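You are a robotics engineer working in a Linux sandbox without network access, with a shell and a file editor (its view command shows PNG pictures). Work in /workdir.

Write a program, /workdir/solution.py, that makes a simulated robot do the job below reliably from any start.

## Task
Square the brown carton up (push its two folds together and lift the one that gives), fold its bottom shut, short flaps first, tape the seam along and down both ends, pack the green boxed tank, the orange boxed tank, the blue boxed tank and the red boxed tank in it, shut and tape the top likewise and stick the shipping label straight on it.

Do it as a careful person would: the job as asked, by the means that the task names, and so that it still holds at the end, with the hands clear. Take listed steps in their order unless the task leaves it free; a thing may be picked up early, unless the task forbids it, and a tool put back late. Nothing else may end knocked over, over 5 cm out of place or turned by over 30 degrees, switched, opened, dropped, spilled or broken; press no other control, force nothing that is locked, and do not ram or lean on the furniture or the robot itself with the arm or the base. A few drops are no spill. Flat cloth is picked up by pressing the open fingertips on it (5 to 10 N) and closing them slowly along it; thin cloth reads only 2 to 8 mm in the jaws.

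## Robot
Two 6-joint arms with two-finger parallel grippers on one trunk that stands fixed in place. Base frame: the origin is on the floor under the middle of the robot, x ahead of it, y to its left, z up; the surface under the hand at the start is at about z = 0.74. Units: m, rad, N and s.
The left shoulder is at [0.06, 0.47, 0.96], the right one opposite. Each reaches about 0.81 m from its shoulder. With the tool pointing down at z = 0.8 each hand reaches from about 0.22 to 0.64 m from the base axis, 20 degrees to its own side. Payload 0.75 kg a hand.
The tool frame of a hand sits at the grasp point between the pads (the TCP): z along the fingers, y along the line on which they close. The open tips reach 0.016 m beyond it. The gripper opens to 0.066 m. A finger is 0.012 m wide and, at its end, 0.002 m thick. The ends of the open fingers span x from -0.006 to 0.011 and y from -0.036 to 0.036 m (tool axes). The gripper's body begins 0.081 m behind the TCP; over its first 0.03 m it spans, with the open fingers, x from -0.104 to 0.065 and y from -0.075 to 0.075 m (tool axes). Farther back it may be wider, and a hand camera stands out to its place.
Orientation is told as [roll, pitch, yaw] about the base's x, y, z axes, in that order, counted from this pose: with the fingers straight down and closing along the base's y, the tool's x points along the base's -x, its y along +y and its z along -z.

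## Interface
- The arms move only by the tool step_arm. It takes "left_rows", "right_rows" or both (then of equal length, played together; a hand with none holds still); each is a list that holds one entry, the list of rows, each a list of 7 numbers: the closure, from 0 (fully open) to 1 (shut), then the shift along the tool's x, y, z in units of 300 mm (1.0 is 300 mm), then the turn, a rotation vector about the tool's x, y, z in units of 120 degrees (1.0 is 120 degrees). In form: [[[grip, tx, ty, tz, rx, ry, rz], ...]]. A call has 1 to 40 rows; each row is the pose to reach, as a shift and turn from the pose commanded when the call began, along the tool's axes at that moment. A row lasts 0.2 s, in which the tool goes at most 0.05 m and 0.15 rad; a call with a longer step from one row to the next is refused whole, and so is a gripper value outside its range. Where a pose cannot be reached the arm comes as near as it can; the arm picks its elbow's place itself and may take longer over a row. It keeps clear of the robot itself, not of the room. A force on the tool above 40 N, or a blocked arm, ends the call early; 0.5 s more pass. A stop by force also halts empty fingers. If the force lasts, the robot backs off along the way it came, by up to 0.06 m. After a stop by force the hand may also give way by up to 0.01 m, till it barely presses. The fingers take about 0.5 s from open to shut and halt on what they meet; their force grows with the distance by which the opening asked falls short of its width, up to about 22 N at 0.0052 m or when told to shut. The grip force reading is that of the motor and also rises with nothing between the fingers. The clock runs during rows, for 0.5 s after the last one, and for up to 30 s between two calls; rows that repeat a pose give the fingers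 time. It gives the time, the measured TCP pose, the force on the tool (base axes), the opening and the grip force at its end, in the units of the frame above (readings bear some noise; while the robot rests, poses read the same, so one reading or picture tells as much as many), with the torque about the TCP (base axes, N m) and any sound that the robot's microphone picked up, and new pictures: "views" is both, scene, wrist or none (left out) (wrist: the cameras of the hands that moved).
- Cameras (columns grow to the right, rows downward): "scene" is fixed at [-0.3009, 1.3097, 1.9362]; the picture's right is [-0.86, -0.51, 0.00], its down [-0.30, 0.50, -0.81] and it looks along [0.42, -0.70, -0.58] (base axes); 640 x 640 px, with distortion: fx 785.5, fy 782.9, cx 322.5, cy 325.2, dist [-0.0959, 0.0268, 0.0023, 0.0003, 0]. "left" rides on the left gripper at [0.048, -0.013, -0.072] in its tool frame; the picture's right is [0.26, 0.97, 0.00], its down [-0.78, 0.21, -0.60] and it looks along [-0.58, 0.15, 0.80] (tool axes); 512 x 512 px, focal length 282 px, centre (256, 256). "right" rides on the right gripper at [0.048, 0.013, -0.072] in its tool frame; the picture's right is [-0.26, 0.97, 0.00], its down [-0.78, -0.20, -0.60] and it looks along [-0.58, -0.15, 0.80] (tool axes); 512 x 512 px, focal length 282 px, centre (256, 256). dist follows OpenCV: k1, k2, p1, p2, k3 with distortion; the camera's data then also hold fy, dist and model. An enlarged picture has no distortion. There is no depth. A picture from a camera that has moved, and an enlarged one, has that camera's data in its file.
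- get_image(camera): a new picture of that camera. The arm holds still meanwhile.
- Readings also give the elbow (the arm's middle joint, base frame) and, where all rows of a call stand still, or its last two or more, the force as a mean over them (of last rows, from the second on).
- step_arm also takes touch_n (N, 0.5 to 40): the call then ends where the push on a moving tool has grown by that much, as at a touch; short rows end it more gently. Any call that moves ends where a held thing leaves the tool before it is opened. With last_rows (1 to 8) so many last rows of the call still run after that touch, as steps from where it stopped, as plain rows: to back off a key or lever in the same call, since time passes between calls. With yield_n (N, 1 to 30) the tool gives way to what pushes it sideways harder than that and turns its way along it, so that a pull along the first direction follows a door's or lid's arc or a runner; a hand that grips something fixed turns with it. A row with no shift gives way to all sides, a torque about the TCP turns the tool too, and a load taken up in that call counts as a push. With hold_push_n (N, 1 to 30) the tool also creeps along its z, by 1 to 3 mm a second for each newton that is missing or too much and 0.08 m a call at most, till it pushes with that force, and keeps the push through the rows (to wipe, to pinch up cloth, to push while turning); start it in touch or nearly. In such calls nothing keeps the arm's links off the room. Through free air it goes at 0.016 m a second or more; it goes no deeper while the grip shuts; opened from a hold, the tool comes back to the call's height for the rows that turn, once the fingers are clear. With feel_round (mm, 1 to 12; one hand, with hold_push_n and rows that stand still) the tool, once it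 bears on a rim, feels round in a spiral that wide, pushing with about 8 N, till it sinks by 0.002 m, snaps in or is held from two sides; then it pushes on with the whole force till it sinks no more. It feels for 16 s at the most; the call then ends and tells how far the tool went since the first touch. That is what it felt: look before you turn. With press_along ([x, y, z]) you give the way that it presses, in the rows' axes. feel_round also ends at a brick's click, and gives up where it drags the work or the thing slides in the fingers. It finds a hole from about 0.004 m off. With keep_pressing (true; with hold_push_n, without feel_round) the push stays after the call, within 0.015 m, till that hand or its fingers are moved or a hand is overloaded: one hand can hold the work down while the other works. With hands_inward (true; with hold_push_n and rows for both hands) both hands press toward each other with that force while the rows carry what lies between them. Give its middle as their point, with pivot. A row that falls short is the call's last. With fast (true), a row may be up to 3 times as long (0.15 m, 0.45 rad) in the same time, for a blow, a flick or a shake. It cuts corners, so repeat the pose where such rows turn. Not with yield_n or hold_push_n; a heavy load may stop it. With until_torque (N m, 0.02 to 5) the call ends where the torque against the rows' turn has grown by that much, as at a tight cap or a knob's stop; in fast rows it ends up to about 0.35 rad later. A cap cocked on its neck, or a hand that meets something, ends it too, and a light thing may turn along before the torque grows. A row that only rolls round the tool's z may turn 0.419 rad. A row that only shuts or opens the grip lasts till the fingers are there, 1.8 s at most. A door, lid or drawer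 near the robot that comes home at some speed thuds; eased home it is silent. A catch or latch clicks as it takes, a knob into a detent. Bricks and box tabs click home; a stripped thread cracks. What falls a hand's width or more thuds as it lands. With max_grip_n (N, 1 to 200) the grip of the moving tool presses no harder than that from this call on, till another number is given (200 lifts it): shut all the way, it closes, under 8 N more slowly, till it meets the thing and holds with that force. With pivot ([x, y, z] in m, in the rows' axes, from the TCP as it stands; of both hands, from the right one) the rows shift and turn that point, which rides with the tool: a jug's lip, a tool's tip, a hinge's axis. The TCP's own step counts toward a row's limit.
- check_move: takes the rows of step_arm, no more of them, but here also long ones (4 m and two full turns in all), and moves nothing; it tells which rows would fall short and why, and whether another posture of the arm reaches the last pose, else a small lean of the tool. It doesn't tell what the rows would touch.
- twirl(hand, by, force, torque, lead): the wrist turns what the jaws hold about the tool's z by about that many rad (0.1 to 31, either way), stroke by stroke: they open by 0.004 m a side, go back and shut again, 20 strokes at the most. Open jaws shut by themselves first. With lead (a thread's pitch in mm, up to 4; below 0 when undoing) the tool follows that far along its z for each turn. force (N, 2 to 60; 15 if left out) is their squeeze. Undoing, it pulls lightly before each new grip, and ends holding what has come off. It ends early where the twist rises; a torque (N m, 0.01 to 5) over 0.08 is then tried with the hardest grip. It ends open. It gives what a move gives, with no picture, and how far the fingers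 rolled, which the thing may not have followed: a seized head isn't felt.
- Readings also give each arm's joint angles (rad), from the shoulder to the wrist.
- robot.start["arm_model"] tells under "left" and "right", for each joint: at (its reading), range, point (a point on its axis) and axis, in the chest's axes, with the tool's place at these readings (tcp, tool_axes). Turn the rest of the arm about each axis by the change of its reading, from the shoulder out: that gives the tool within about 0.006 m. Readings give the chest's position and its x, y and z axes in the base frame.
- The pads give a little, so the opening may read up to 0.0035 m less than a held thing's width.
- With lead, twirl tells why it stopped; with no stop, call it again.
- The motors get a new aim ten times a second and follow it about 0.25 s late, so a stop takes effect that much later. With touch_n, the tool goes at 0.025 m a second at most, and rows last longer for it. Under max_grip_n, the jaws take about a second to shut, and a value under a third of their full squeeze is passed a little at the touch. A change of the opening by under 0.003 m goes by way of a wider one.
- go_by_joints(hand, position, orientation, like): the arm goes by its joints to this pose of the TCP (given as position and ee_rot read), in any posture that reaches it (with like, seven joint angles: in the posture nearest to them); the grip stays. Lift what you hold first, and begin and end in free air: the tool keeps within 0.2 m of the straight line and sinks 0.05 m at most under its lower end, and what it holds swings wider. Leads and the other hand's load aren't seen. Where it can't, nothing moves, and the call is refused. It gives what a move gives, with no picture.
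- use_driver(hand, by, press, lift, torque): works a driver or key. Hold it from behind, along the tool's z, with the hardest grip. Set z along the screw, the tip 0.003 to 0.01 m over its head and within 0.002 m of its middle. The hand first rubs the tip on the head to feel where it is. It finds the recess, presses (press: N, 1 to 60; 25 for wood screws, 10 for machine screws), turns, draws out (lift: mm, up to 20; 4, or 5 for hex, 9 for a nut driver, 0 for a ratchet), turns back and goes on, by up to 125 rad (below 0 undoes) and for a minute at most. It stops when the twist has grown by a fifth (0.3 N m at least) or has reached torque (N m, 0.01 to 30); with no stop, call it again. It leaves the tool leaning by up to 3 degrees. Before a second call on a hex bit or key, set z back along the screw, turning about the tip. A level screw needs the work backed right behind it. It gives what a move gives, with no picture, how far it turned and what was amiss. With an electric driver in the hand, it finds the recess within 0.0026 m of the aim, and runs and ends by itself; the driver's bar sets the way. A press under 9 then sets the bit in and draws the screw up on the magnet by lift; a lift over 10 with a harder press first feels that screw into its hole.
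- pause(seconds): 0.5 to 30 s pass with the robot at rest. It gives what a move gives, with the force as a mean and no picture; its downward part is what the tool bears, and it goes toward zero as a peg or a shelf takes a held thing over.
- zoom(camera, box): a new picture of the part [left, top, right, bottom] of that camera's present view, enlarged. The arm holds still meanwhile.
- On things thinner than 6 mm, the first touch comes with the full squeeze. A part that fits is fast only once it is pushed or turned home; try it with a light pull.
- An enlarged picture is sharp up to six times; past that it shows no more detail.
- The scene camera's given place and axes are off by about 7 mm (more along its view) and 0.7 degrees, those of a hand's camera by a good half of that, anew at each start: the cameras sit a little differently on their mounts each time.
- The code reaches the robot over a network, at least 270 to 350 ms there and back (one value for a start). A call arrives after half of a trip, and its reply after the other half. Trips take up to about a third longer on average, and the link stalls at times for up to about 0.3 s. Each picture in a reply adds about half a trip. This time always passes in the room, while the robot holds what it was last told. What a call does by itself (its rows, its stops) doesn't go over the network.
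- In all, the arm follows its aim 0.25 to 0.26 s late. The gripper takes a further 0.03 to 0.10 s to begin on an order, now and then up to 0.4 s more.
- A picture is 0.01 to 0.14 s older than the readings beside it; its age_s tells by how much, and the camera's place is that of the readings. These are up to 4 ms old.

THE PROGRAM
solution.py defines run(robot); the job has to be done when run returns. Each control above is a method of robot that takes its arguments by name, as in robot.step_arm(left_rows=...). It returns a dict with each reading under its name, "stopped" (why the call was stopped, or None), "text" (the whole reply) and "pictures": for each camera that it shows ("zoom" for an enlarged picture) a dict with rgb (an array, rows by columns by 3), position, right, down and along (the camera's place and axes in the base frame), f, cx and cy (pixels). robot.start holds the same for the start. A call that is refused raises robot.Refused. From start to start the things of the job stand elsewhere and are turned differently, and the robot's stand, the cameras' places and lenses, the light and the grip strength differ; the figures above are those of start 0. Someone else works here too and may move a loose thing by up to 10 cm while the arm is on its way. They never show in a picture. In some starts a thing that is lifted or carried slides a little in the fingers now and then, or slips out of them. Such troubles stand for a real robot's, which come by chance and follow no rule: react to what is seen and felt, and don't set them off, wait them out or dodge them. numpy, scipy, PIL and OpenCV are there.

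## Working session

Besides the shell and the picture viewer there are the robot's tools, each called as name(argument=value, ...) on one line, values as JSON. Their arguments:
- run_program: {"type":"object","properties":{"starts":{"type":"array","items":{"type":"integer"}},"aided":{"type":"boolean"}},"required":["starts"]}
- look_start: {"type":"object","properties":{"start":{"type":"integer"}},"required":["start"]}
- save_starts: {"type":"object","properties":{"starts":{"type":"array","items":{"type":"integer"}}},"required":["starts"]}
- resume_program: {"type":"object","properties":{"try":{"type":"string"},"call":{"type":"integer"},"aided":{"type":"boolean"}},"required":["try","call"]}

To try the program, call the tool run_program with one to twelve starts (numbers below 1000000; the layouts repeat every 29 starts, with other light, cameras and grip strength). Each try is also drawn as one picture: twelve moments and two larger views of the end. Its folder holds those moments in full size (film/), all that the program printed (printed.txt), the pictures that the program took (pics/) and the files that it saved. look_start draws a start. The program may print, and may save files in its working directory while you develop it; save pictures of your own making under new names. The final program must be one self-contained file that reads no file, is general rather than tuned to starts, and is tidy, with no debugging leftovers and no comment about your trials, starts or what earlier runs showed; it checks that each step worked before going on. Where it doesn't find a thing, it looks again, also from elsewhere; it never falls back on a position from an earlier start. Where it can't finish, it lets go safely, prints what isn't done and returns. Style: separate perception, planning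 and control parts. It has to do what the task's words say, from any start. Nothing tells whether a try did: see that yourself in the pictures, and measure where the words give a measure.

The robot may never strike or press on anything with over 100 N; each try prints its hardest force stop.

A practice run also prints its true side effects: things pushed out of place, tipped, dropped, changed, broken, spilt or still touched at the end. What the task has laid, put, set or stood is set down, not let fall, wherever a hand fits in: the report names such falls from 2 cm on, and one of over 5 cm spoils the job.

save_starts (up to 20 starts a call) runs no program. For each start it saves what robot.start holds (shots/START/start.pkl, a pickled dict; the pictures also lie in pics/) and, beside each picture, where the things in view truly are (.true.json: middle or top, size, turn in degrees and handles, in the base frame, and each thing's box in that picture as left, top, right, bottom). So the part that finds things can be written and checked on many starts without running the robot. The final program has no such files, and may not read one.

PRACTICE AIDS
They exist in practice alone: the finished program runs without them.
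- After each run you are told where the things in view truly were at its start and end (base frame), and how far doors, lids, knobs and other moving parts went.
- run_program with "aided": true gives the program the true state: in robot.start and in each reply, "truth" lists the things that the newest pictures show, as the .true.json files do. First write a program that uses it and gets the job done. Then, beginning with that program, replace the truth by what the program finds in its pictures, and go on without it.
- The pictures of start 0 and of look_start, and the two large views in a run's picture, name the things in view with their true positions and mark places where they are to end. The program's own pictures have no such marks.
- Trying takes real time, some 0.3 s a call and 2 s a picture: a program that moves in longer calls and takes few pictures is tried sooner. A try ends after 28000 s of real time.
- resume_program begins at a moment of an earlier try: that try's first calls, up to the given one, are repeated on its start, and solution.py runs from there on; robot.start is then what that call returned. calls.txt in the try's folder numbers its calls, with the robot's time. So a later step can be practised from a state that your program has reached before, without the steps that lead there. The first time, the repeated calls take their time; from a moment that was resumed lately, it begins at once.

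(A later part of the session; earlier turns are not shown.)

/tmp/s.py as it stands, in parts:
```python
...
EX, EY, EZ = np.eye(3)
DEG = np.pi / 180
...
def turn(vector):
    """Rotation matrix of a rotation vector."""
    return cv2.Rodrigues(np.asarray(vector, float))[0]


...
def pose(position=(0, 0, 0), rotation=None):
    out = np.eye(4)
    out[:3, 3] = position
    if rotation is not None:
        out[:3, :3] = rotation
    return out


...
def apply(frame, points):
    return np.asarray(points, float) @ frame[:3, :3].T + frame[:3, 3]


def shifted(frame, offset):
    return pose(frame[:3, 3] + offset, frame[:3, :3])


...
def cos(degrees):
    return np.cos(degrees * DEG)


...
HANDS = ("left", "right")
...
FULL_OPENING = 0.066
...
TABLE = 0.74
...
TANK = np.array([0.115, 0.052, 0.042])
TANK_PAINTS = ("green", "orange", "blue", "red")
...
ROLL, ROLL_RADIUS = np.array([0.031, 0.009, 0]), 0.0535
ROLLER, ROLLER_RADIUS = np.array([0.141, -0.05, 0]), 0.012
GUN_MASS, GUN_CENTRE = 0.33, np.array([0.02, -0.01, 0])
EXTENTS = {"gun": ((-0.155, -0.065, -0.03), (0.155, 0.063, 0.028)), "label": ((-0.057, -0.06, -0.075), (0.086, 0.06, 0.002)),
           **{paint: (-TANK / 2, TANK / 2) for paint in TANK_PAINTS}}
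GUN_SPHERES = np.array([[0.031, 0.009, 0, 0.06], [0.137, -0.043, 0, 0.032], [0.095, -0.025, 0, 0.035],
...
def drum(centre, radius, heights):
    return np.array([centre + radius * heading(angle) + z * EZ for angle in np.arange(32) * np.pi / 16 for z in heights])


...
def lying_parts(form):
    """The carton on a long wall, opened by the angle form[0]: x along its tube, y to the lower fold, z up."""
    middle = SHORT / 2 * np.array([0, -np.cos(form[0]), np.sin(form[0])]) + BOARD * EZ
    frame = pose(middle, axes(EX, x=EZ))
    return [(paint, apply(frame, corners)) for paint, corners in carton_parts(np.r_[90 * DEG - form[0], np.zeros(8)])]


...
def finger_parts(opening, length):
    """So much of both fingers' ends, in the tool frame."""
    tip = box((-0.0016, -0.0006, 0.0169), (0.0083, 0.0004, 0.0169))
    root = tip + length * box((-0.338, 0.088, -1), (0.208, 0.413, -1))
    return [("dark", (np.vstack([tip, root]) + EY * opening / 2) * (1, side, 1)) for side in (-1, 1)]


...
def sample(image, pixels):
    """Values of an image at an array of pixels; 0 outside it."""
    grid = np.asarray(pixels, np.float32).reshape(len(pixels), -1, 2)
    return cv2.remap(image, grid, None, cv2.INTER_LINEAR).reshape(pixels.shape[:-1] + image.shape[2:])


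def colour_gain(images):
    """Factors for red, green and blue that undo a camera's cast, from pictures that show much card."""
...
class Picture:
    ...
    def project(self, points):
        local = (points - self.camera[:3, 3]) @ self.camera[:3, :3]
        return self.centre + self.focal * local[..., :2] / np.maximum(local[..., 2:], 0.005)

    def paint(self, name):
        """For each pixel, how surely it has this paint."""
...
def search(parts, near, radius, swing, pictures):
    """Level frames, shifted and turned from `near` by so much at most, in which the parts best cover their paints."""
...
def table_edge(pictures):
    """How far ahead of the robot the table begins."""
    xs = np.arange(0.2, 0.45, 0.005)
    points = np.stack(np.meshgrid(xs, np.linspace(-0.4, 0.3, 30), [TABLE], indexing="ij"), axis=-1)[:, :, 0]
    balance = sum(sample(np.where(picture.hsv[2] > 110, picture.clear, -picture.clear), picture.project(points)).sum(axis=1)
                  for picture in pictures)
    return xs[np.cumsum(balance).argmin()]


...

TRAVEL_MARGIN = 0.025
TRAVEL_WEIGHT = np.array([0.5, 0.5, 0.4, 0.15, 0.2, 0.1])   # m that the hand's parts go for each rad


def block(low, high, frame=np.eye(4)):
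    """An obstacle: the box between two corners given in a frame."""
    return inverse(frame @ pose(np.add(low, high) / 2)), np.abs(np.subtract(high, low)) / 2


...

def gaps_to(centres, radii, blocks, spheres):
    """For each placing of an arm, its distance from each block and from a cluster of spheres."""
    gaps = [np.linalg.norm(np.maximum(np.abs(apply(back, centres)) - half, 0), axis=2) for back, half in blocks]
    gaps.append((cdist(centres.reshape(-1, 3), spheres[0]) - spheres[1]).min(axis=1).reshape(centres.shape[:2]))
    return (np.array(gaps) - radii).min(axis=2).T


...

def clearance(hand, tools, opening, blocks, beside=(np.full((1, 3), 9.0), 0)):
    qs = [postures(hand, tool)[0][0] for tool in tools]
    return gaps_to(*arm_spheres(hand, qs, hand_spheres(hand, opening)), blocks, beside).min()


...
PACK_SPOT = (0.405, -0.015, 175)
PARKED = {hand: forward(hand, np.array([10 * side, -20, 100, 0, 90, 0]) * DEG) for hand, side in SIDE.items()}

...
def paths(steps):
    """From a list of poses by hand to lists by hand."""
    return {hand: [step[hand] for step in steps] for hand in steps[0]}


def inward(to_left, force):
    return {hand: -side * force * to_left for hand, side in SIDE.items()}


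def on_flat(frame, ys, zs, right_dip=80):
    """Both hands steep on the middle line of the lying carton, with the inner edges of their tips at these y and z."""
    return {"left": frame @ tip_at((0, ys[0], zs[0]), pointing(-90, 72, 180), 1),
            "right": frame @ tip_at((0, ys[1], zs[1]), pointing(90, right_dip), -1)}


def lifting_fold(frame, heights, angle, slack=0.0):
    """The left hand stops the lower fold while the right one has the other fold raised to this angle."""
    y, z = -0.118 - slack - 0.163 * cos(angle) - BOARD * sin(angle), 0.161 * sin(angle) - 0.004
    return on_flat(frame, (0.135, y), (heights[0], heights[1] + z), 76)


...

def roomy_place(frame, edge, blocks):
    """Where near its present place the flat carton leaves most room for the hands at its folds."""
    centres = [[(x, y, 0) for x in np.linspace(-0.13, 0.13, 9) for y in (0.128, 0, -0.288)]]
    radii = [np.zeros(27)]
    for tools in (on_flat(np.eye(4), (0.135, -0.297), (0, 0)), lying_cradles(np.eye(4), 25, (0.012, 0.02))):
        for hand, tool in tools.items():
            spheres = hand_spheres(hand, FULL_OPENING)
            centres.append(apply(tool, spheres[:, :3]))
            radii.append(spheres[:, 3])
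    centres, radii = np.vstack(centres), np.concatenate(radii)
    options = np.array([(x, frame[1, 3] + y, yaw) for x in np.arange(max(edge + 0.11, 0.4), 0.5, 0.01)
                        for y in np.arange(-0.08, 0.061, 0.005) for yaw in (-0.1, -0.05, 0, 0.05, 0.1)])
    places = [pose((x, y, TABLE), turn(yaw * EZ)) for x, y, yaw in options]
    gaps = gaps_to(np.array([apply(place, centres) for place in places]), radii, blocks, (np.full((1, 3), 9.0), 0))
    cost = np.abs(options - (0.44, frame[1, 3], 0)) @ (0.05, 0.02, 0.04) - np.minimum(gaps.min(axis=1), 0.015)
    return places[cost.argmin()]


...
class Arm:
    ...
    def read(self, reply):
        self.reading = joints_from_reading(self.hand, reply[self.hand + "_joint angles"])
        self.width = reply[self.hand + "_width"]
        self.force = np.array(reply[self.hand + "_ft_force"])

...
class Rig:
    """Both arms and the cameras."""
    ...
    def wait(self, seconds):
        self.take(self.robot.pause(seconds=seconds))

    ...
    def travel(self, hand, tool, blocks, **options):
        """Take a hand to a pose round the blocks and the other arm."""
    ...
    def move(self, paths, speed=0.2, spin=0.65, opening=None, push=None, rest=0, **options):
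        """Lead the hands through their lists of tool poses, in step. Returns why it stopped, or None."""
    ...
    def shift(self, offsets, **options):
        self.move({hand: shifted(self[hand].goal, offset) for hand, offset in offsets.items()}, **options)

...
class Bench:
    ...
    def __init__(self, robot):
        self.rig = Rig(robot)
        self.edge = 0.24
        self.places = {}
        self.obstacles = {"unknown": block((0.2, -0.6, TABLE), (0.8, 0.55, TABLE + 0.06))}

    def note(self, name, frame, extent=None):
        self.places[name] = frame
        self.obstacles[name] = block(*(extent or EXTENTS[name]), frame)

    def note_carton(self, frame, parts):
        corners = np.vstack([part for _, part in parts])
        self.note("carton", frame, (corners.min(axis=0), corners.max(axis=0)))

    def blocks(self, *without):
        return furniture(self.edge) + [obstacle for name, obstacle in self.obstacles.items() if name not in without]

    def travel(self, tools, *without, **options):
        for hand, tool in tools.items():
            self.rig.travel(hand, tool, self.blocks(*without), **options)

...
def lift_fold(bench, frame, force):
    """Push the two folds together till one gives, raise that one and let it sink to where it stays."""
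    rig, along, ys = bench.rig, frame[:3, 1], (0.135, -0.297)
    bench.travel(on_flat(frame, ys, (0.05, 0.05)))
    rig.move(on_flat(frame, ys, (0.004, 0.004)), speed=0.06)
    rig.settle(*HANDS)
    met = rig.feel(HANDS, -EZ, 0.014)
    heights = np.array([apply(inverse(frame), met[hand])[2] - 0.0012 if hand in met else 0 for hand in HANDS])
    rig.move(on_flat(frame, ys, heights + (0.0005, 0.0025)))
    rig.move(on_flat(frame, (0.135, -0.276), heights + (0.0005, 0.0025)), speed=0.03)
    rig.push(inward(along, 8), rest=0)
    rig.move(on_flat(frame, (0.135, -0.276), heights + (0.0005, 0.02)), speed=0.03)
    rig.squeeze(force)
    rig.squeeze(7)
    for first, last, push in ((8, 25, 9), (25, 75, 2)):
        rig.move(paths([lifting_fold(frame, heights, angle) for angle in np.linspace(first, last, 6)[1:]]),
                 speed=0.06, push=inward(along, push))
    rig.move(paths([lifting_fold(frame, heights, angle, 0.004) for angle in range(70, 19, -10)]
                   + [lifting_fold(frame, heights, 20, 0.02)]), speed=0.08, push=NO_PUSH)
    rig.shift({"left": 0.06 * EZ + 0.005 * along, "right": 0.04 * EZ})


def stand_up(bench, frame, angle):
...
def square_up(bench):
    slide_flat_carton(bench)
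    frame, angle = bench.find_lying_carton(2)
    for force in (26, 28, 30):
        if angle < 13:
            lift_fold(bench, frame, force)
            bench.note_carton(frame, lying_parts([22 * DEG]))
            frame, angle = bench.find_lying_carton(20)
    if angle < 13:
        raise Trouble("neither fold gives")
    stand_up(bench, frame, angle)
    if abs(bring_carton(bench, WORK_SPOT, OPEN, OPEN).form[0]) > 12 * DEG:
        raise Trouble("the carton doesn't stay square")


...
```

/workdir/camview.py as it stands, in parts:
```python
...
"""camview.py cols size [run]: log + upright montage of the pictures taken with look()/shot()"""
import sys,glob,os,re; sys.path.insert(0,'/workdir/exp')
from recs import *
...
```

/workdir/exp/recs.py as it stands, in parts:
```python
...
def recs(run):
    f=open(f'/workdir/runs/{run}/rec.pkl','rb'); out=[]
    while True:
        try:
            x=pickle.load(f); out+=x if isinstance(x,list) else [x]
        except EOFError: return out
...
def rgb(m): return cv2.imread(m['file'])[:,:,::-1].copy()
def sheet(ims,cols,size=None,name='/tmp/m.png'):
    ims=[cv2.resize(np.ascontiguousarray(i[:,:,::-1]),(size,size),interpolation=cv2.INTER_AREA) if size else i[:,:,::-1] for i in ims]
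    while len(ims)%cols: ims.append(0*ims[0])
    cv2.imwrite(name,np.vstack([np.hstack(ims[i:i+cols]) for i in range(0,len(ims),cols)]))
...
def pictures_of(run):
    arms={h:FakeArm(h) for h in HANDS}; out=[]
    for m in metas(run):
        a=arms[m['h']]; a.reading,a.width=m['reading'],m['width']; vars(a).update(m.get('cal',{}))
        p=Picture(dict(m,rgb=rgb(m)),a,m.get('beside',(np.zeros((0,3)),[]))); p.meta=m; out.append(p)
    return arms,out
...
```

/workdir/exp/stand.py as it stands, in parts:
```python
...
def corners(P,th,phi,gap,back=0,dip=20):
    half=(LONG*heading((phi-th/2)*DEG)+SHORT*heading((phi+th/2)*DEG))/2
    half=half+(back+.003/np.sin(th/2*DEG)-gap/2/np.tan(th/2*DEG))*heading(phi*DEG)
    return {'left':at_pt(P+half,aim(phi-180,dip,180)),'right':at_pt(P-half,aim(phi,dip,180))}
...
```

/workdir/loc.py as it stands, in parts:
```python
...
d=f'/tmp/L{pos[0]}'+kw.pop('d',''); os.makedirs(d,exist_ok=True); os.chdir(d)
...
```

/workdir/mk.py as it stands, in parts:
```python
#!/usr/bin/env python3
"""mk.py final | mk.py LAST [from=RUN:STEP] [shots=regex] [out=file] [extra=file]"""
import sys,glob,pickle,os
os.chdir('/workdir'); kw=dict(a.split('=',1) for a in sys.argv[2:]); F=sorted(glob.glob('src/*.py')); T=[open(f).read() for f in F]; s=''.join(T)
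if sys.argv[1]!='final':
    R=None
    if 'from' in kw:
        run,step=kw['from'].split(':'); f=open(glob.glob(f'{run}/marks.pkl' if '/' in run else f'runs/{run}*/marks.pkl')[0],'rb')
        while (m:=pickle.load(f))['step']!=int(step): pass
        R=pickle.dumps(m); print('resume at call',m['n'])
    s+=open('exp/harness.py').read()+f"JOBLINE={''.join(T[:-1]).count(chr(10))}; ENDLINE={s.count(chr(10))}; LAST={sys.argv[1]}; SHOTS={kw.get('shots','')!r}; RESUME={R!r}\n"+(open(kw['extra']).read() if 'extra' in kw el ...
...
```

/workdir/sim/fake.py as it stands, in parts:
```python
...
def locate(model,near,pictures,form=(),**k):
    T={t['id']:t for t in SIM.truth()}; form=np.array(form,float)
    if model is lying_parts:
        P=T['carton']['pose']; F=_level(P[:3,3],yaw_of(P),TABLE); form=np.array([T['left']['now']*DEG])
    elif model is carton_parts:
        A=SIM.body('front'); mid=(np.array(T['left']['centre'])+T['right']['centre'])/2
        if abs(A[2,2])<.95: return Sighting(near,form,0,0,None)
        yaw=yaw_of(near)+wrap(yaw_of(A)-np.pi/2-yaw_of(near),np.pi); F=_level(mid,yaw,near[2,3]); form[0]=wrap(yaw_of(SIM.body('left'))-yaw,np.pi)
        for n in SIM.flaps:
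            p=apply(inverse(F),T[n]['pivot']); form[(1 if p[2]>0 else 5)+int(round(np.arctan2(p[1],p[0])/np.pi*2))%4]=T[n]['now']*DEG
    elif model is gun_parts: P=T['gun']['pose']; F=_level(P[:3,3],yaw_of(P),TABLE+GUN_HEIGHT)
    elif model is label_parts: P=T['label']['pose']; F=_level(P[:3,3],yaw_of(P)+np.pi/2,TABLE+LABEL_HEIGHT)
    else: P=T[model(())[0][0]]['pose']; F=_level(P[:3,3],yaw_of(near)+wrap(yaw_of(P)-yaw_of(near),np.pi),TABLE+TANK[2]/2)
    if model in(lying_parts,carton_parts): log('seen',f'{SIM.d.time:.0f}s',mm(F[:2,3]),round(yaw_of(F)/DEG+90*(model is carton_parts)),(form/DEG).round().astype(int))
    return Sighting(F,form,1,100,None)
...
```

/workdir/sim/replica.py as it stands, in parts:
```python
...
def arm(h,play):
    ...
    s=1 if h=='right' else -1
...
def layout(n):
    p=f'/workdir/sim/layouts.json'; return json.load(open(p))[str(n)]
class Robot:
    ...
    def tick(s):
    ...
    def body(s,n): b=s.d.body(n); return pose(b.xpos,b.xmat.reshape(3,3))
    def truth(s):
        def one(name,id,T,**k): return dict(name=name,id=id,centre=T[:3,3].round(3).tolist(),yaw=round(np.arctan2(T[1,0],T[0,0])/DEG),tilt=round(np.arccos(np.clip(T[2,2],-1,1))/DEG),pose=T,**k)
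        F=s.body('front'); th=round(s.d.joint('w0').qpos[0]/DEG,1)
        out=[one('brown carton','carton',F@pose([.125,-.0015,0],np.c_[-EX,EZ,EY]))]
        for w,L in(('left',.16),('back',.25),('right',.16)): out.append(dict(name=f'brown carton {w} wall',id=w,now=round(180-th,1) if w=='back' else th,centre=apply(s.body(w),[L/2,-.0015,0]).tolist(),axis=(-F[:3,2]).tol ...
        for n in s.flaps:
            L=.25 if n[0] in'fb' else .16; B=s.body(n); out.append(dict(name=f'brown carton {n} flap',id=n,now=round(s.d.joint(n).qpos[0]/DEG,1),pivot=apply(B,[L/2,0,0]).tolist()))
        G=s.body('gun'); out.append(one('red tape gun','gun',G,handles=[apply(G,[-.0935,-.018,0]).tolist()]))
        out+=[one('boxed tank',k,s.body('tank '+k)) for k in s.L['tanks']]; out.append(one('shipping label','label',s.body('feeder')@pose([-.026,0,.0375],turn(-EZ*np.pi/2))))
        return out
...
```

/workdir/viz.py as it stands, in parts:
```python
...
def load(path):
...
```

```bash
cd /workdir && sed -i "s/F=_level(P\[:3,3\],yaw_of(P),TABLE); form/F=_level(P[:3,3],yaw_of(P)+np.pi\/2,TABLE); form/" sim/fake.py && (./loc.py 0 & ./loc.py 3; wait)
```

```text
STEP 0 call 0 0s | seen 9s [441 73] 12 [2] | STEP 1 call 4 9s | seen 31s [477 79] 1 [2] | FAIL 29 Trouble('the force on the tool passed its limit') square_up:199 lift_fold:140 move:1141 play:1179 63s
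CONTACTS left.finger0~tank.green@38.0-62.3 left.finger1~tank.blue@38.5-61.5 left.finger0~table@41.6-63.3 right.finger0~table@42.5-44.5 left.finger1~table@49.5-61.5
MOVED carton 51 green 30 blue 23
sim 63s wall 6s
STEP 0 call 0 0s | seen 9s [440 70] 0 [2] | STEP 1 call 4 9s | seen 30s [455 72] 0 [2] | seen 76s [453 85] 0 [2] | seen 121s [451 92] 1 [2] | seen 167s [450 100] 1 [2] | FAIL 78 Trouble('neither fold gives') square_up:203 167s
CONTACTS carton~leaflet@20.7-153.2 left.finger1~table@41.0-152.5 right.finger1~table@42.0-136.2 left.finger0~table@46.6-153.7 left.finger0~tank.green@59.0-152.8
MOVED carton 32 gun 8 green 21
sim 167s wall 18s
```

```bash
cd /workdir && cat > /tmp/d1.py <<'E'
import sys; sys.path.insert(0,'/workdir/exp')
from recs import *
L=json.load(open('sim/layouts.json'))
# refresh from the surveys
for n in (0,1,2,3,4,5,6,8):
    T={}
    for r in recs(f'052_start{n}'):
        for t in r.get('truth') or []: T[t['name'],t.get('id')]=t
    g=lambda name:[t for (a,_),t in T.items() if a==name]
    print(n,{a:(t.get('centre') or t.get('top'),t.get('yaw')) for (a,_),t in T.items() if not a.startswith(('brown','boxed'))})
    if g('leaflet'): c=g('leaflet')[0]['centre']; L[str(n)]['room']=[round(c[0]-.684,3),round(c[1]-.26,3)]
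    L[str(n)]['gun']=[g('red tape gun')[0]['centre'],g('red tape gun')[0]['yaw']]
json.dump(L,open('sim/layouts.json','w'))
im=np.full((2*420,4*300,3),255,np.uint8)
for i,n in enumerate((0,1,2,3,4,5,6,8)):
    l=L[str(n)]; o=np.array([i%4*300,i//4*420])
    def poly(P,c): cv2.polylines(im,[(np.c_[(P[:,0]-.15)*380,(.52-P[:,1])*380]+o).astype(np.int32)],True,c)
    def rect(F,lo,hi,c): poly(apply(F,[[lo[0],lo[1],0],[hi[0],lo[1],0],[hi[0],hi[1],0],[lo[0],hi[1],0]]),c)
    fr=lambda v,d=0:pose(v[0],turn(EZ*(v[1]+d)*DEG))
    rect(fr(l['carton'],90),(-.13,-.288),(.13,.128),(0,80,160))
    for v in l['tanks'].values(): rect(fr(v),*EXTENTS['red'],(0,150,0))
    rect(fr(l['gun']),(-.155,-.03),(-.03,-.007),(0,0,255)); poly(apply(fr(l['gun']),drum(ROLL,ROLL_RADIUS,(0,))),(0,0,255));poly(apply(fr(l['gun']),drum(ROLLER,ROLLER_RADIUS,(0,))),(0,0,255))
    rect(fr(l['label'],90),*EXTENTS['label'],(200,0,0)); R=pose((*l['room'],0))
    rect(R,(.245,-.63),(.78,.5),(150,150,150)); rect(R,(.588,.05),(.72,.47),(0,0,0)); cv2.putText(im,str(n),o+(5,20),0,.6,0)
cv2.imwrite('/tmp/m.png',im)
E
python3 /tmp/d1.py
```

```text
0 {'shipping label': ([0.555, -0.45, 0.815], -90.0), 'spray mask': ([0.515, 0.62, 0.754], -92.0), 'green t-shirt': ([0.251, -0.755, 0.778], None), 'label feeder': ([0.581, -0.45, 0.777], -90.0), 'red tape gun': ([0.459, -0.316, 0.769], 2.0), 'leaflet': ([0.684, 0.26, 0.873], -90.0), 'shirt basket': ([0.24, -0.76, 0.77], 0.0)}
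1 {'shipping label': ([0.602, -0.51, 0.815], -105.0), 'leaflet': ([0.734, 0.21, 0.873], -90.0), 'spray mask': ([0.565, 0.57, 0.754], -92.0), 'green t-shirt': ([0.301, -0.805, 0.778], None), 'label feeder': ([0.627, -0.517, 0.777], -105.0), 'spacer sleeve': ([0.409, 0.775, 0.764], 90.0), 'red tape gun': ([0.583, -0.36, 0.769], -3.0), 'shirt basket': ([0.29, -0.81, 0.77], 0.0)}
2 {'shipping label': ([0.596, -0.482, 0.815], -89.0), 'green t-shirt': ([0.301, -0.755, 0.778], None), 'shirt basket': ([0.29, -0.76, 0.77], 0.0), 'leaflet': ([0.734, 0.26, 0.873], -90.0), 'spray mask': ([0.565, 0.62, 0.754], -92.0), 'red tape gun': ([0.613, -0.293, 0.769], -6.0), 'label feeder': ([0.622, -0.481, 0.777], -89.0)}
3 {'shipping label': ([0.721, -0.443, 0.815], -100.0), 'spray mask': ([0.565, 0.62, 0.754], -92.0), 'leaflet': ([0.741, 0.249, 0.873], -89.0), 'green t-shirt': ([0.301, -0.755, 0.778], None), 'red tape gun': ([0.517, -0.274, 0.769], -3.0), 'shirt basket': ([0.29, -0.76, 0.77], 0.0), 'label feeder': ([0.747, -0.447, 0.777], -100.0)}
4 {'shipping label': ([0.605, -0.55, 0.815], -90.0), 'leaflet': ([0.734, 0.16, 0.873], -90.0), 'spray mask': ([0.565, 0.52, 0.754], -92.0), 'red tape gun': ([0.509, -0.416, 0.769], 2.0), 'spacer sleeve': ([0.409, 0.725, 0.764], 90.0), 'label feeder': ([0.631, -0.55, 0.777], -90.0)}
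5 {'shipping label': ([0.473, -0.457, 0.815], -103.0), 'leaflet': ([0.684, 0.26, 0.873], -90.0), 'label feeder': ([0.498, -0.463, 0.777], -103.0), 'spray mask': ([0.515, 0.62, 0.754], -92.0), 'green t-shirt': ([0.251, -0.755, 0.778], None), 'shirt basket': ([0.24, -0.76, 0.77], 0.0), 'red tape gun': ([0.509, -0.311, 0.769], -3.0)}
6 {'shipping label': ([0.605, -0.45, 0.815], -90.0), 'spray mask': ([0.565, 0.62, 0.754], -92.0), 'green t-shirt': ([0.301, -0.755, 0.778], None), 'leaflet': ([0.734, 0.26, 0.873], -90.0), 'shirt basket': ([0.29, -0.76, 0.77], 0.0), 'spacer sleeve': ([0.409, 0.825, 0.764], 90.0), 'red tape gun': ([0.509, -0.316, 0.769], 2.0), 'label feeder': ([0.631, -0.45, 0.777], -90.0)}
8 {'shipping label': ([0.677, -0.507, 0.815], -104.0), 'spray mask': ([0.545, 0.57, 0.754], -88.0), 'leaflet': ([0.784, 0.21, 0.873], -90.0), 'green t-shirt': ([0.351, -0.804, 0.778], None), 'red tape gun': ([0.654, -0.337, 0.769], 12.0), 'label feeder': ([0.702, -0.513, 0.777], -104.0)}
```

View /tmp/m.png

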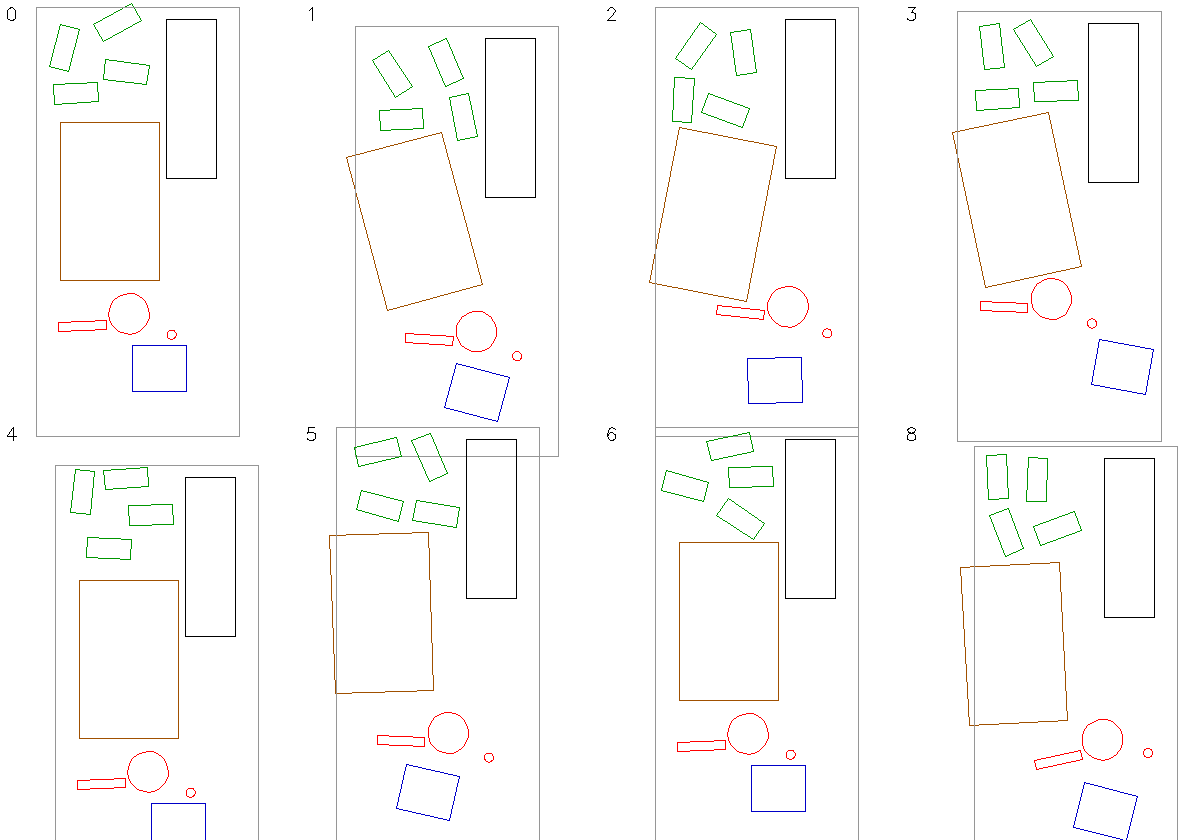

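```bash
cd /workdir && cat > ed.py <<'E'
"""tiny edit helper: from ed import *; sub(file_no, old, new); func(file_no, name, new_source)"""
import glob,re
def path(n): return glob.glob(f'/workdir/src/{n}_*.py')[0] if isinstance(n,int) else '/workdir/'+n
def sub(n,old,new,count=1):
    s=open(path(n)).read(); assert s.count(old)>=1 and (count==0 or s.count(old)==count),(old,s.count(old)); open(path(n),'w').write(s.replace(old,new))
def func(n,name,new):
    s=open(path(n)).read(); m=re.search(r'^( *)def '+name+r'\(.*?(?=\n+(?!\1 )(?: *)\S|\Z)',s,re.S|re.M); assert m,name
    rest=s[m.end():]; open(path(n),'w').write(s[:m.start()]+new.strip('\n')+(rest or '\n') if new.strip() else s[:m.start()]+rest.lstrip('\n'))
E
python3 - <<'E'
from ed import *
sub(2,'''EXTENTS = {"gun": ((-0.155, -0.065, -0.03), (0.155, 0.063, 0.028)), "label": ((-0.057, -0.06, -0.075), (0.086, 0.06, 0.002)),
           **{paint: (-TANK / 2, TANK / 2) for paint in TANK_PAINTS}}''','''EXTENTS = {"gun": [((-0.04, -0.065, -0.03), (0.155, 0.063, 0.028)), ((-0.155, -0.03, -0.03), (-0.03, -0.007, 0.015))],
           "label": [((-0.057, -0.06, -0.075), (0.086, 0.06, 0.002))], **dict.fromkeys(TANK_PAINTS, [(-TANK / 2, TANK / 2)])}''')
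sub(7,'{"unknown": block((0.2, -0.6, TABLE), (0.8, 0.55, TABLE + 0.06))}','{"unknown": [block((0.2, -0.6, TABLE), (0.8, 0.55, TABLE + 0.06))]}')
sub(7,'self.obstacles[name] = block(*(extent or EXTENTS[name]), frame)','self.obstacles[name] = [block(*extent, frame) for extent in extents or EXTENTS[name]]')
sub(7,'def note(self, name, frame, extent=None)','def note(self, name, frame, extents=None)')
sub(7,'(corners.min(axis=0), corners.max(axis=0)))','[(corners.min(axis=0), corners.max(axis=0))])')
sub(7,'[obstacle for name, obstacle in self.obstacles.items() if name not in without]','[one for name, own in self.obstacles.items() if name not in without for one in own]')
sub(3,'''    balance = sum(sample(np.where(picture.hsv[2] > 110, picture.clear, -picture.clear), picture.project(points)).sum(axis=1)
                  for picture in pictures)''','''    balance = sum(sample(np.sign(picture.hsv[2] - 110) * picture.clear * (1 - picture.paint("card")), picture.project(points)).sum(axis=1)
                  for picture in pictures)''')
func(5,'roomy_place','''
def roomy_place(frame, edge, blocks):
    """Where near its present place the flat carton leaves most room for the fingers at its folds."""
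    rim = [(x, y, 0.003) for x in np.linspace(-0.13, 0.13, 9) for y in (0.128, 0.05, -0.288)]
    fingers = [apply(tool, corners[8::4]) for tool in on_flat(np.eye(4), AT_FOLDS, (0, 0)).values()
               for length in (0, 0.02, 0.04) for _, corners in finger_parts(FULL_OPENING, length)]
    points = np.vstack([rim, *fingers])
    options = np.array([(x, frame[1, 3] + y, yaw) for x in np.arange(max(edge + 0.09, 0.4), 0.49, 0.01)
                        for y in np.arange(-0.08, 0.061, 0.005) for yaw in (-0.1, -0.05, 0, 0.05, 0.1)])
    places = [pose((x, y, TABLE), turn(yaw * EZ)) for x, y, yaw in options]
    gaps = gaps_to(np.vstack([apply(place, points) for place in places])[:, None], 0, blocks).min(axis=1).reshape(len(places), -1)
    lack = np.maximum(0.012 - gaps, 0)
    cost = 8 * lack[:, :len(rim)].max(axis=1) + 0.1 * lack.sum(axis=1) + np.abs(options - (0.44, frame[1, 3], 0)) @ (0.05, 0.02, 0.04)
    return places[cost.argmin()]
''')
sub(4,'def gaps_to(centres, radii, blocks, spheres):','def gaps_to(centres, radii, blocks, spheres=NO_SPHERES):')
sub(4,'beside=(np.full((1, 3), 9.0), 0)','beside=NO_SPHERES')
sub(4,'TRAVEL_MARGIN = 0.025\n','TRAVEL_MARGIN = 0.025\nNO_SPHERES = np.full((1, 3), 9.0), 0\n')
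sub(5,'PARKED = {','AT_FOLDS = (0.135, -0.297)        # y just outside the folds of the flat carton\nPARKED = {')
sub(7,'''    rig, along, ys = bench.rig, frame[:3, 1], (0.135, -0.297)
    bench.travel(on_flat(frame, ys, (0.05, 0.05)))
    rig.move(on_flat(frame, ys, (0.004, 0.004)), speed=0.06)
''','''    rig, along, ys = bench.rig, frame[:3, 1], AT_FOLDS
    bench.travel(on_flat(frame, (0.1, -0.27), (0.05, 0.05)))
    rig.move(paths([on_flat(frame, y, (z, z)) for y, z in (((0.1, -0.27), 0.016), (ys, 0.014), (ys, 0.004))]), speed=0.05)
''')
sub(7,'''    for first, last, push in ((8, 25, 9), (25, 75, 2)):
        rig.move(paths([lifting_fold(frame, heights, angle) for angle in np.linspace(first, last, 6)[1:]]),
                 speed=0.06, push=inward(along, push))
''','''    rig.move(paths([lifting_fold(frame, heights, angle) for angle in (11, 15, 20, 25)]), speed=0.06, push=inward(along, 9))
    frames = [shifted(frame, -0.004 * k * along) for k in range(1, 6)]
    rig.move(paths([lifting_fold(frame, heights, angle) for frame, angle in zip(frames, range(35, 76, 10))]), speed=0.06, push=inward(along, 2))
    frame = frames[-1]
''')
sub(7,'''    rig.shift({"left": 0.06 * EZ + 0.005 * along, "right": 0.04 * EZ})
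''','''    rig.shift({"left": 0.06 * EZ + 0.005 * along, "right": 0.04 * EZ})
    bench.note_carton(frame, lying_parts([22 * DEG]))
''')
sub(7,'''            bench.note_carton(frame, lying_parts([22 * DEG]))
            frame''','''            frame''')
open('sim/fake.py','a').write('''
_squeeze=Rig.squeeze
def squeeze(s,f):
    if f>20:
        SIM.m.qpos_spring[SIM.creases[0]]=1.0; keep=SIM.P['give']; SIM.P['give']=2
        while SIM.d.joint('w0').qpos[0]<7*DEG: SIM.tick()
        SIM.m.qpos_spring[SIM.creases[0]]=.15; SIM.P['give']=keep
    else: _squeeze(s,3)
Rig.squeeze=squeeze
''')
E
cat > /tmp/t6.py <<'E'
import sys; sys.path.insert(0,'/workdir/exp')
from recs import *
for n in (0,1,2,3,4,5,6,8):
    arms,P=pictures_of(f'052_start{n}'); 
    for h in HANDS: arms[h].gain=colour_gain([p.raw for p in P if p.arm.hand==h][:6])
    print(n,len(P),end=' ')
E
cat /tmp/t5.py; ./mk.py 8 out=/tmp/s.py && (./loc.py 0 & ./loc.py 3; wait)
```

```text
import sys,time; sys.path.insert(0,'exp')
from recs import *
def rep(F,t,D,per=360,off=0,s=None):
    F=inverse(D)@F; return f"{((F[:3,3]-t['centre'])*1000).round().astype(int)[:2]} {wrap(yaw_of(F)/DEG-t['yaw']-off,per):.1f}"+(f" {s.support:.2f}/{s.count}" if s else '')
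CAL={}
for s in(0,1,2,3,4,5,6,8):
    t0=time.time(); arms,P=pictures_of(f'052_start{s}'); tag=lambda *t:[p for p in P if p.meta['tag'] in t]; T=lambda n:[t for p in P for t in true(p,n)]; C=tag('cal')
    for h in HANDS: arms[h].gain=colour_gain([p.raw for p in C if p.arm.hand==h])
    calibrate(arms,P,{},[40]); F=next(search(flat_parts(()),pose((.44,.04,TABLE)),.15,.5,C)); things={'carton':(flat_parts(()),F)}
    fr,n=calibrate(arms,P,things,[40,18]); things={'carton':(flat_parts(()),fr['carton'])}; S={}; L,R=[[p for p in P if p.arm.hand==h and p.meta['tag']!='cal'][:2] for h in HANDS]
    for col in TANK_PAINTS: S[col]=locate(tank_parts(col),pose((.46,.3,TABLE+.021)),L,radius=.2,swing=1.47); things[col]=(tank_parts(col)(()),S[col].frame)
    S['gun']=locate(gun_parts,pose((.48,-.35,TABLE+GUN_HEIGHT)),R,radius=.16); things['gun']=(gun_parts(())[::2],S['gun'].frame)
    S['label']=locate(label_parts,pose((.6,-.48,TABLE+LABEL_HEIGHT)),R,radius=.2,context=feeder_parts); things['label']=(label_parts(()),S['label'].frame)
    fr,n=calibrate(arms,P,things,[10,6]); c=T('brown carton')[0]; D=fr['carton']@inverse(pose([*c['centre'][:2],fr['carton'][2,3]],turn(EZ*(c['yaw']+90)*DEG)))
    print(s,n.values(),round(table_edge(P),3),rep(fr['carton'],c,np.eye(4),360,90),*[rep(fr[k],min(T('boxed tank'),key=lambda t:np.linalg.norm(t['centre']-fr[k][:3,3])),D,180,0,S[k]) for k in TANK_PAINTS],rep(fr['gun'],T('red tape gun')[0],D,360,0,S['gun']),rep(fr['label'],T('shipping label')[0],D,360,90,S['label']),round(time.time()-t0),sep='|')
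    CAL[s]={h:dict(zero=a.zero,mount=a.mount,gain=a.gain) for h,a in arms.items()}; CAL[s]['fr']=fr
pickle.dump(CAL,open('sim/cal.pkl','wb'))
STEP 0 call 0 0s | seen 9s [440 70] 0 [2] | STEP 1 call 4 9s | seen 15s [442 69] 0 [2] | seen 59s [442 64] -1 [2] | seen 102s [441 60] 0 [2] | seen 145s [443 53] -1 [2] | FAIL 71 Trouble('neither fold gives') square_up:204 145s
CONTACTS left.finger0~table@27.7-133.5 left.finger1~table@27.7-76.1 right.finger1~table@28.7-120.3 feeder~gun.roller@28.8-134.0 right.finger0~table@71.7-73.7
MOVED carton 17 gun 26
sim 145s wall 14s
STEP 0 call 0 0s | seen 9s [441 73] 12 [2] | STEP 1 call 4 9s | seen 30s [453 78] 5 [2] | seen 73s [455 73] 4 [2] | seen 117s [454 67] 4 [2] | seen 161s [456 60] 4 [2] | FAIL 77 Trouble('neither fold gives') square_up:204 161s
CONTACTS left.finger0~tank.green@38.4-54.8 left.finger1~table@41.8-135.2 right.finger1~table@42.8-135.2 left.finger0~table@47.4-149.0 right.finger0~table@90.1-136.3
MOVED carton 21 gun 39 green 21
sim 161s wall 15s
```

```bash
cd /workdir && python3 - <<'E'
from ed import *
sub(7,'''for angle in range(70, 19, -10)]
                   + [lifting_fold(frame, heights, 20, 0.02)])''','''for angle in range(67, 26, -10)]
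                   + [lifting_fold(frame, heights, 27, 0.025)])''')
s=open('sim/fake.py').read(); s=s[:s.index('_squeeze=Rig')]+'''
Rig.squeeze=lambda s,f:None
_lift=lift_fold
def lift_fold(b,frame,force):
    G=[g for g in range(SIM.m.ngeom) if SIM.m.geom(g).name.startswith('carton')]; a=SIM.m.jnt_qposadr[SIM.m.body('front').jntadr[0]]; q=SIM.d.qpos[a:a+7].copy(); SIM.d.qpos[a]+=5; keep=SIM.d.qpos[a+7:a+18].copy()
    _lift(b,frame,force); SIM.d.qpos[a:a+18]=np.r_[q,keep]; SIM.d.qpos[a:a+3]-=.016*frame[:3,1]; SIM.d.qvel=0; th=22*DEG
    for n in('w0','w1','w2'): SIM.d.joint(n).qpos=th
    SIM.m.qpos_spring[SIM.creases[0]]=th+(.085*np.cos(th)-.05)/SIM.P['kwall']; SIM.wait(.5)
'''
open('sim/fake.py','w').write(s)
E
./mk.py 8 out=/tmp/s.py && (./loc.py 0 & ./loc.py 3; wait); sed -i 's/from recs import \*/from recs import *\nimport sys/; s/radius=.16/radius=.22/' /tmp/t5.py; python3 /tmp/t5.py | cut -c1-40
```

```text
STEP 0 call 0 0s | seen 9s [440 70] 0 [2] | STEP 1 call 4 9s | seen 15s [442 69] 0 [2] | seen 52s [441 54] 0 [22] | seen 88s [402 -51] 207 [0 0 0 0 0 0 0 0 0] | seen 107s [422 -35] 136 [-5 0 0 8 0 0 0 -2 0] | STEP 2 call 49 107s | STEP 3 call 74 176s | FAIL 82 Trouble("the carton isn't to be seen") tape_bottom:338 tape_seam:324 bring_carton:189 find_carton:70 find:60 201s
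CONTACTS left.finger0~table@27.7-59.4 left.finger1~table@27.7-27.7 right.finger1~table@28.7-33.2 feeder~gun.roller@28.8-31.8 carton.back-bottom~right.bracket@93.0-100.4 carton.front-bottom~left.bracket@100.5-101.6 carton.back-bottom~right.rail@116.1-128.5 carton~leaflet@124.7-128.7 carton~tank.green@128.9-128.9 left.finger0~right.finger0@141.7-141.9
MOVED carton 54 gun 10 green 5
sim 201s wall 20s
STEP 0 call 0 0s | seen 9s [441 73] 12 [2] | STEP 1 call 4 9s | seen 30s [453 78] 5 [2] | seen 66s [454 63] 5 [22] | seen 102s [404 -43] 208 [-2 0 0 0 0 0 0 0 0] | seen 121s [420 -36] 137 [-6 0 0 9 0 0 0 -1 0] | STEP 2 call 54 121s | STEP 3 call 79 190s | FAIL 87 Trouble("the carton isn't to be seen") tape_bottom:338 tape_seam:324 bring_carton:189 find_carton:70 find:60 215s
CONTACTS left.finger0~tank.green@38.4-71.8 left.finger1~table@41.8-52.6 right.finger1~table@42.8-47.3 left.finger0~table@47.4-73.9 carton.back-bottom~right.bracket@107.5-114.8 carton.front-bottom~left.bracket@107.6-116.1 carton.back-bottom~right.rail@130.5-143.0 carton~tank.green@143.5-215.2 carton~tank.blue@143.5-215.2 carton.back~left.bracket@161.1-167.0
MOVED carton 82 gun 30 green 21
sim 215s wall 20s
0|dict_values([24, 14])|0.245|[-6  1] 0.
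1|dict_values([26, 18])|0.305|[ 7 -7] -0
2|dict_values([23, 17])|0.305|[6 4] 0.4|
3|dict_values([27, 14])|0.3|[3 0] 0.0|[-
4|dict_values([21, 14])|0.3|[0 3] 0.2|[1
5|dict_values([23, 17])|0.255|[5 1] 0.6|
6|dict_values([22, 16])|0.295|[-4  0] 0.
8|dict_values([20, 15])|0.335|[-9  0] 0.
```

```bash
cd /workdir && cat exp/s3.py | head -120; ./loc.py 0 show t=93,100,116,120,124,127,130,141 v=20,35,0.7 n=300
```

```text
def run(robot):
  g=begin(robot); h='right'; top=.925
  try:
    N=g.extra['N']=shifted(standing(g),top*EZ); t=N[:3,1]; B=carton_block(N,.98); g.travel('left',hold(N,-.003,.085,.07),B); take_gun(g,B)
    g.travel(h,gun_at(N,-.18,-.05,140),B); gst(g,'ready')
    g.move({'left':hold(N,-.003,.085,.025)},speed=.05,opening={'left':.066}); g.move({'left':hold(N,0,.085,0)},speed=.03,opening={'left':.04},push={'left':-14*EZ}); gst(g,'held')
    N=shifted(standing(g),top*EZ); regrip(g)
    roll_to(g,N,[(-.14,-.052,140)])
    for f in(2,4,6): roll_to(g,N,[(-.14,-.052,140)],push={h:f*t})
    roll_to(g,N,[(-.14,z,140) for z in(-.04,-.03,-.02,-.01,0)])
    roll_to(g,N,[(-.138,.015,135),(-.13,.022,120)],push={h:2*t})
    roll_to(g,N,[(-.118,.012,100),(-.11,.012,95),(-.095,.012,90),(-.08,.012,90),(-.01,.012,90)],push={h:-7*EZ}); look(g,'left')
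    g.move({'left':[hold(N,0,.085,.04)]},speed=.05,push={'left':0*EZ},opening={'left':.066})
    g.travel('left',hold(N,.062,0.02,.02,50,-160),carton_block(N,top)); g.move({'left':hold(N,.062,0.02,0,50,-160)},speed=.03,push={'left':-12*EZ}); gst(g,'side')
    N=shifted(standing(g),top*EZ)
    roll_to(g,N,[(.06,.012,80),(.1,.012,60),(.122,.012,45)])
    roll_to(g,N,[(.137,.009,40),(.145,-.003,30)],push={h:-1*EZ})
    roll_to(g,N,[(.14,z,30) for z in(-.008,-.02,-.03,-.04,-.05)],push={h:-6*t})
    roll_to(g,N,[(.14,-.055,45),(.142,-.055,60),(.146,-.055,70),(.15,-.055,80),(.2,-.055,60),(.215,-.055,60),(.23,-.055,60)],push={h:0*EZ})
    g.move({'left':shifted(g['left'].goal,.05*EZ)},push={'left':0*EZ}); g.travel('left',ASIDE,carton_block(N,.93)); g.move({h:gun_at(N,.2,0,60,-.1)}); shot(g,apply(N,[0,0.03,0]),.3)
  except Exception: log(traceback.format_exc(limit=-2))
```

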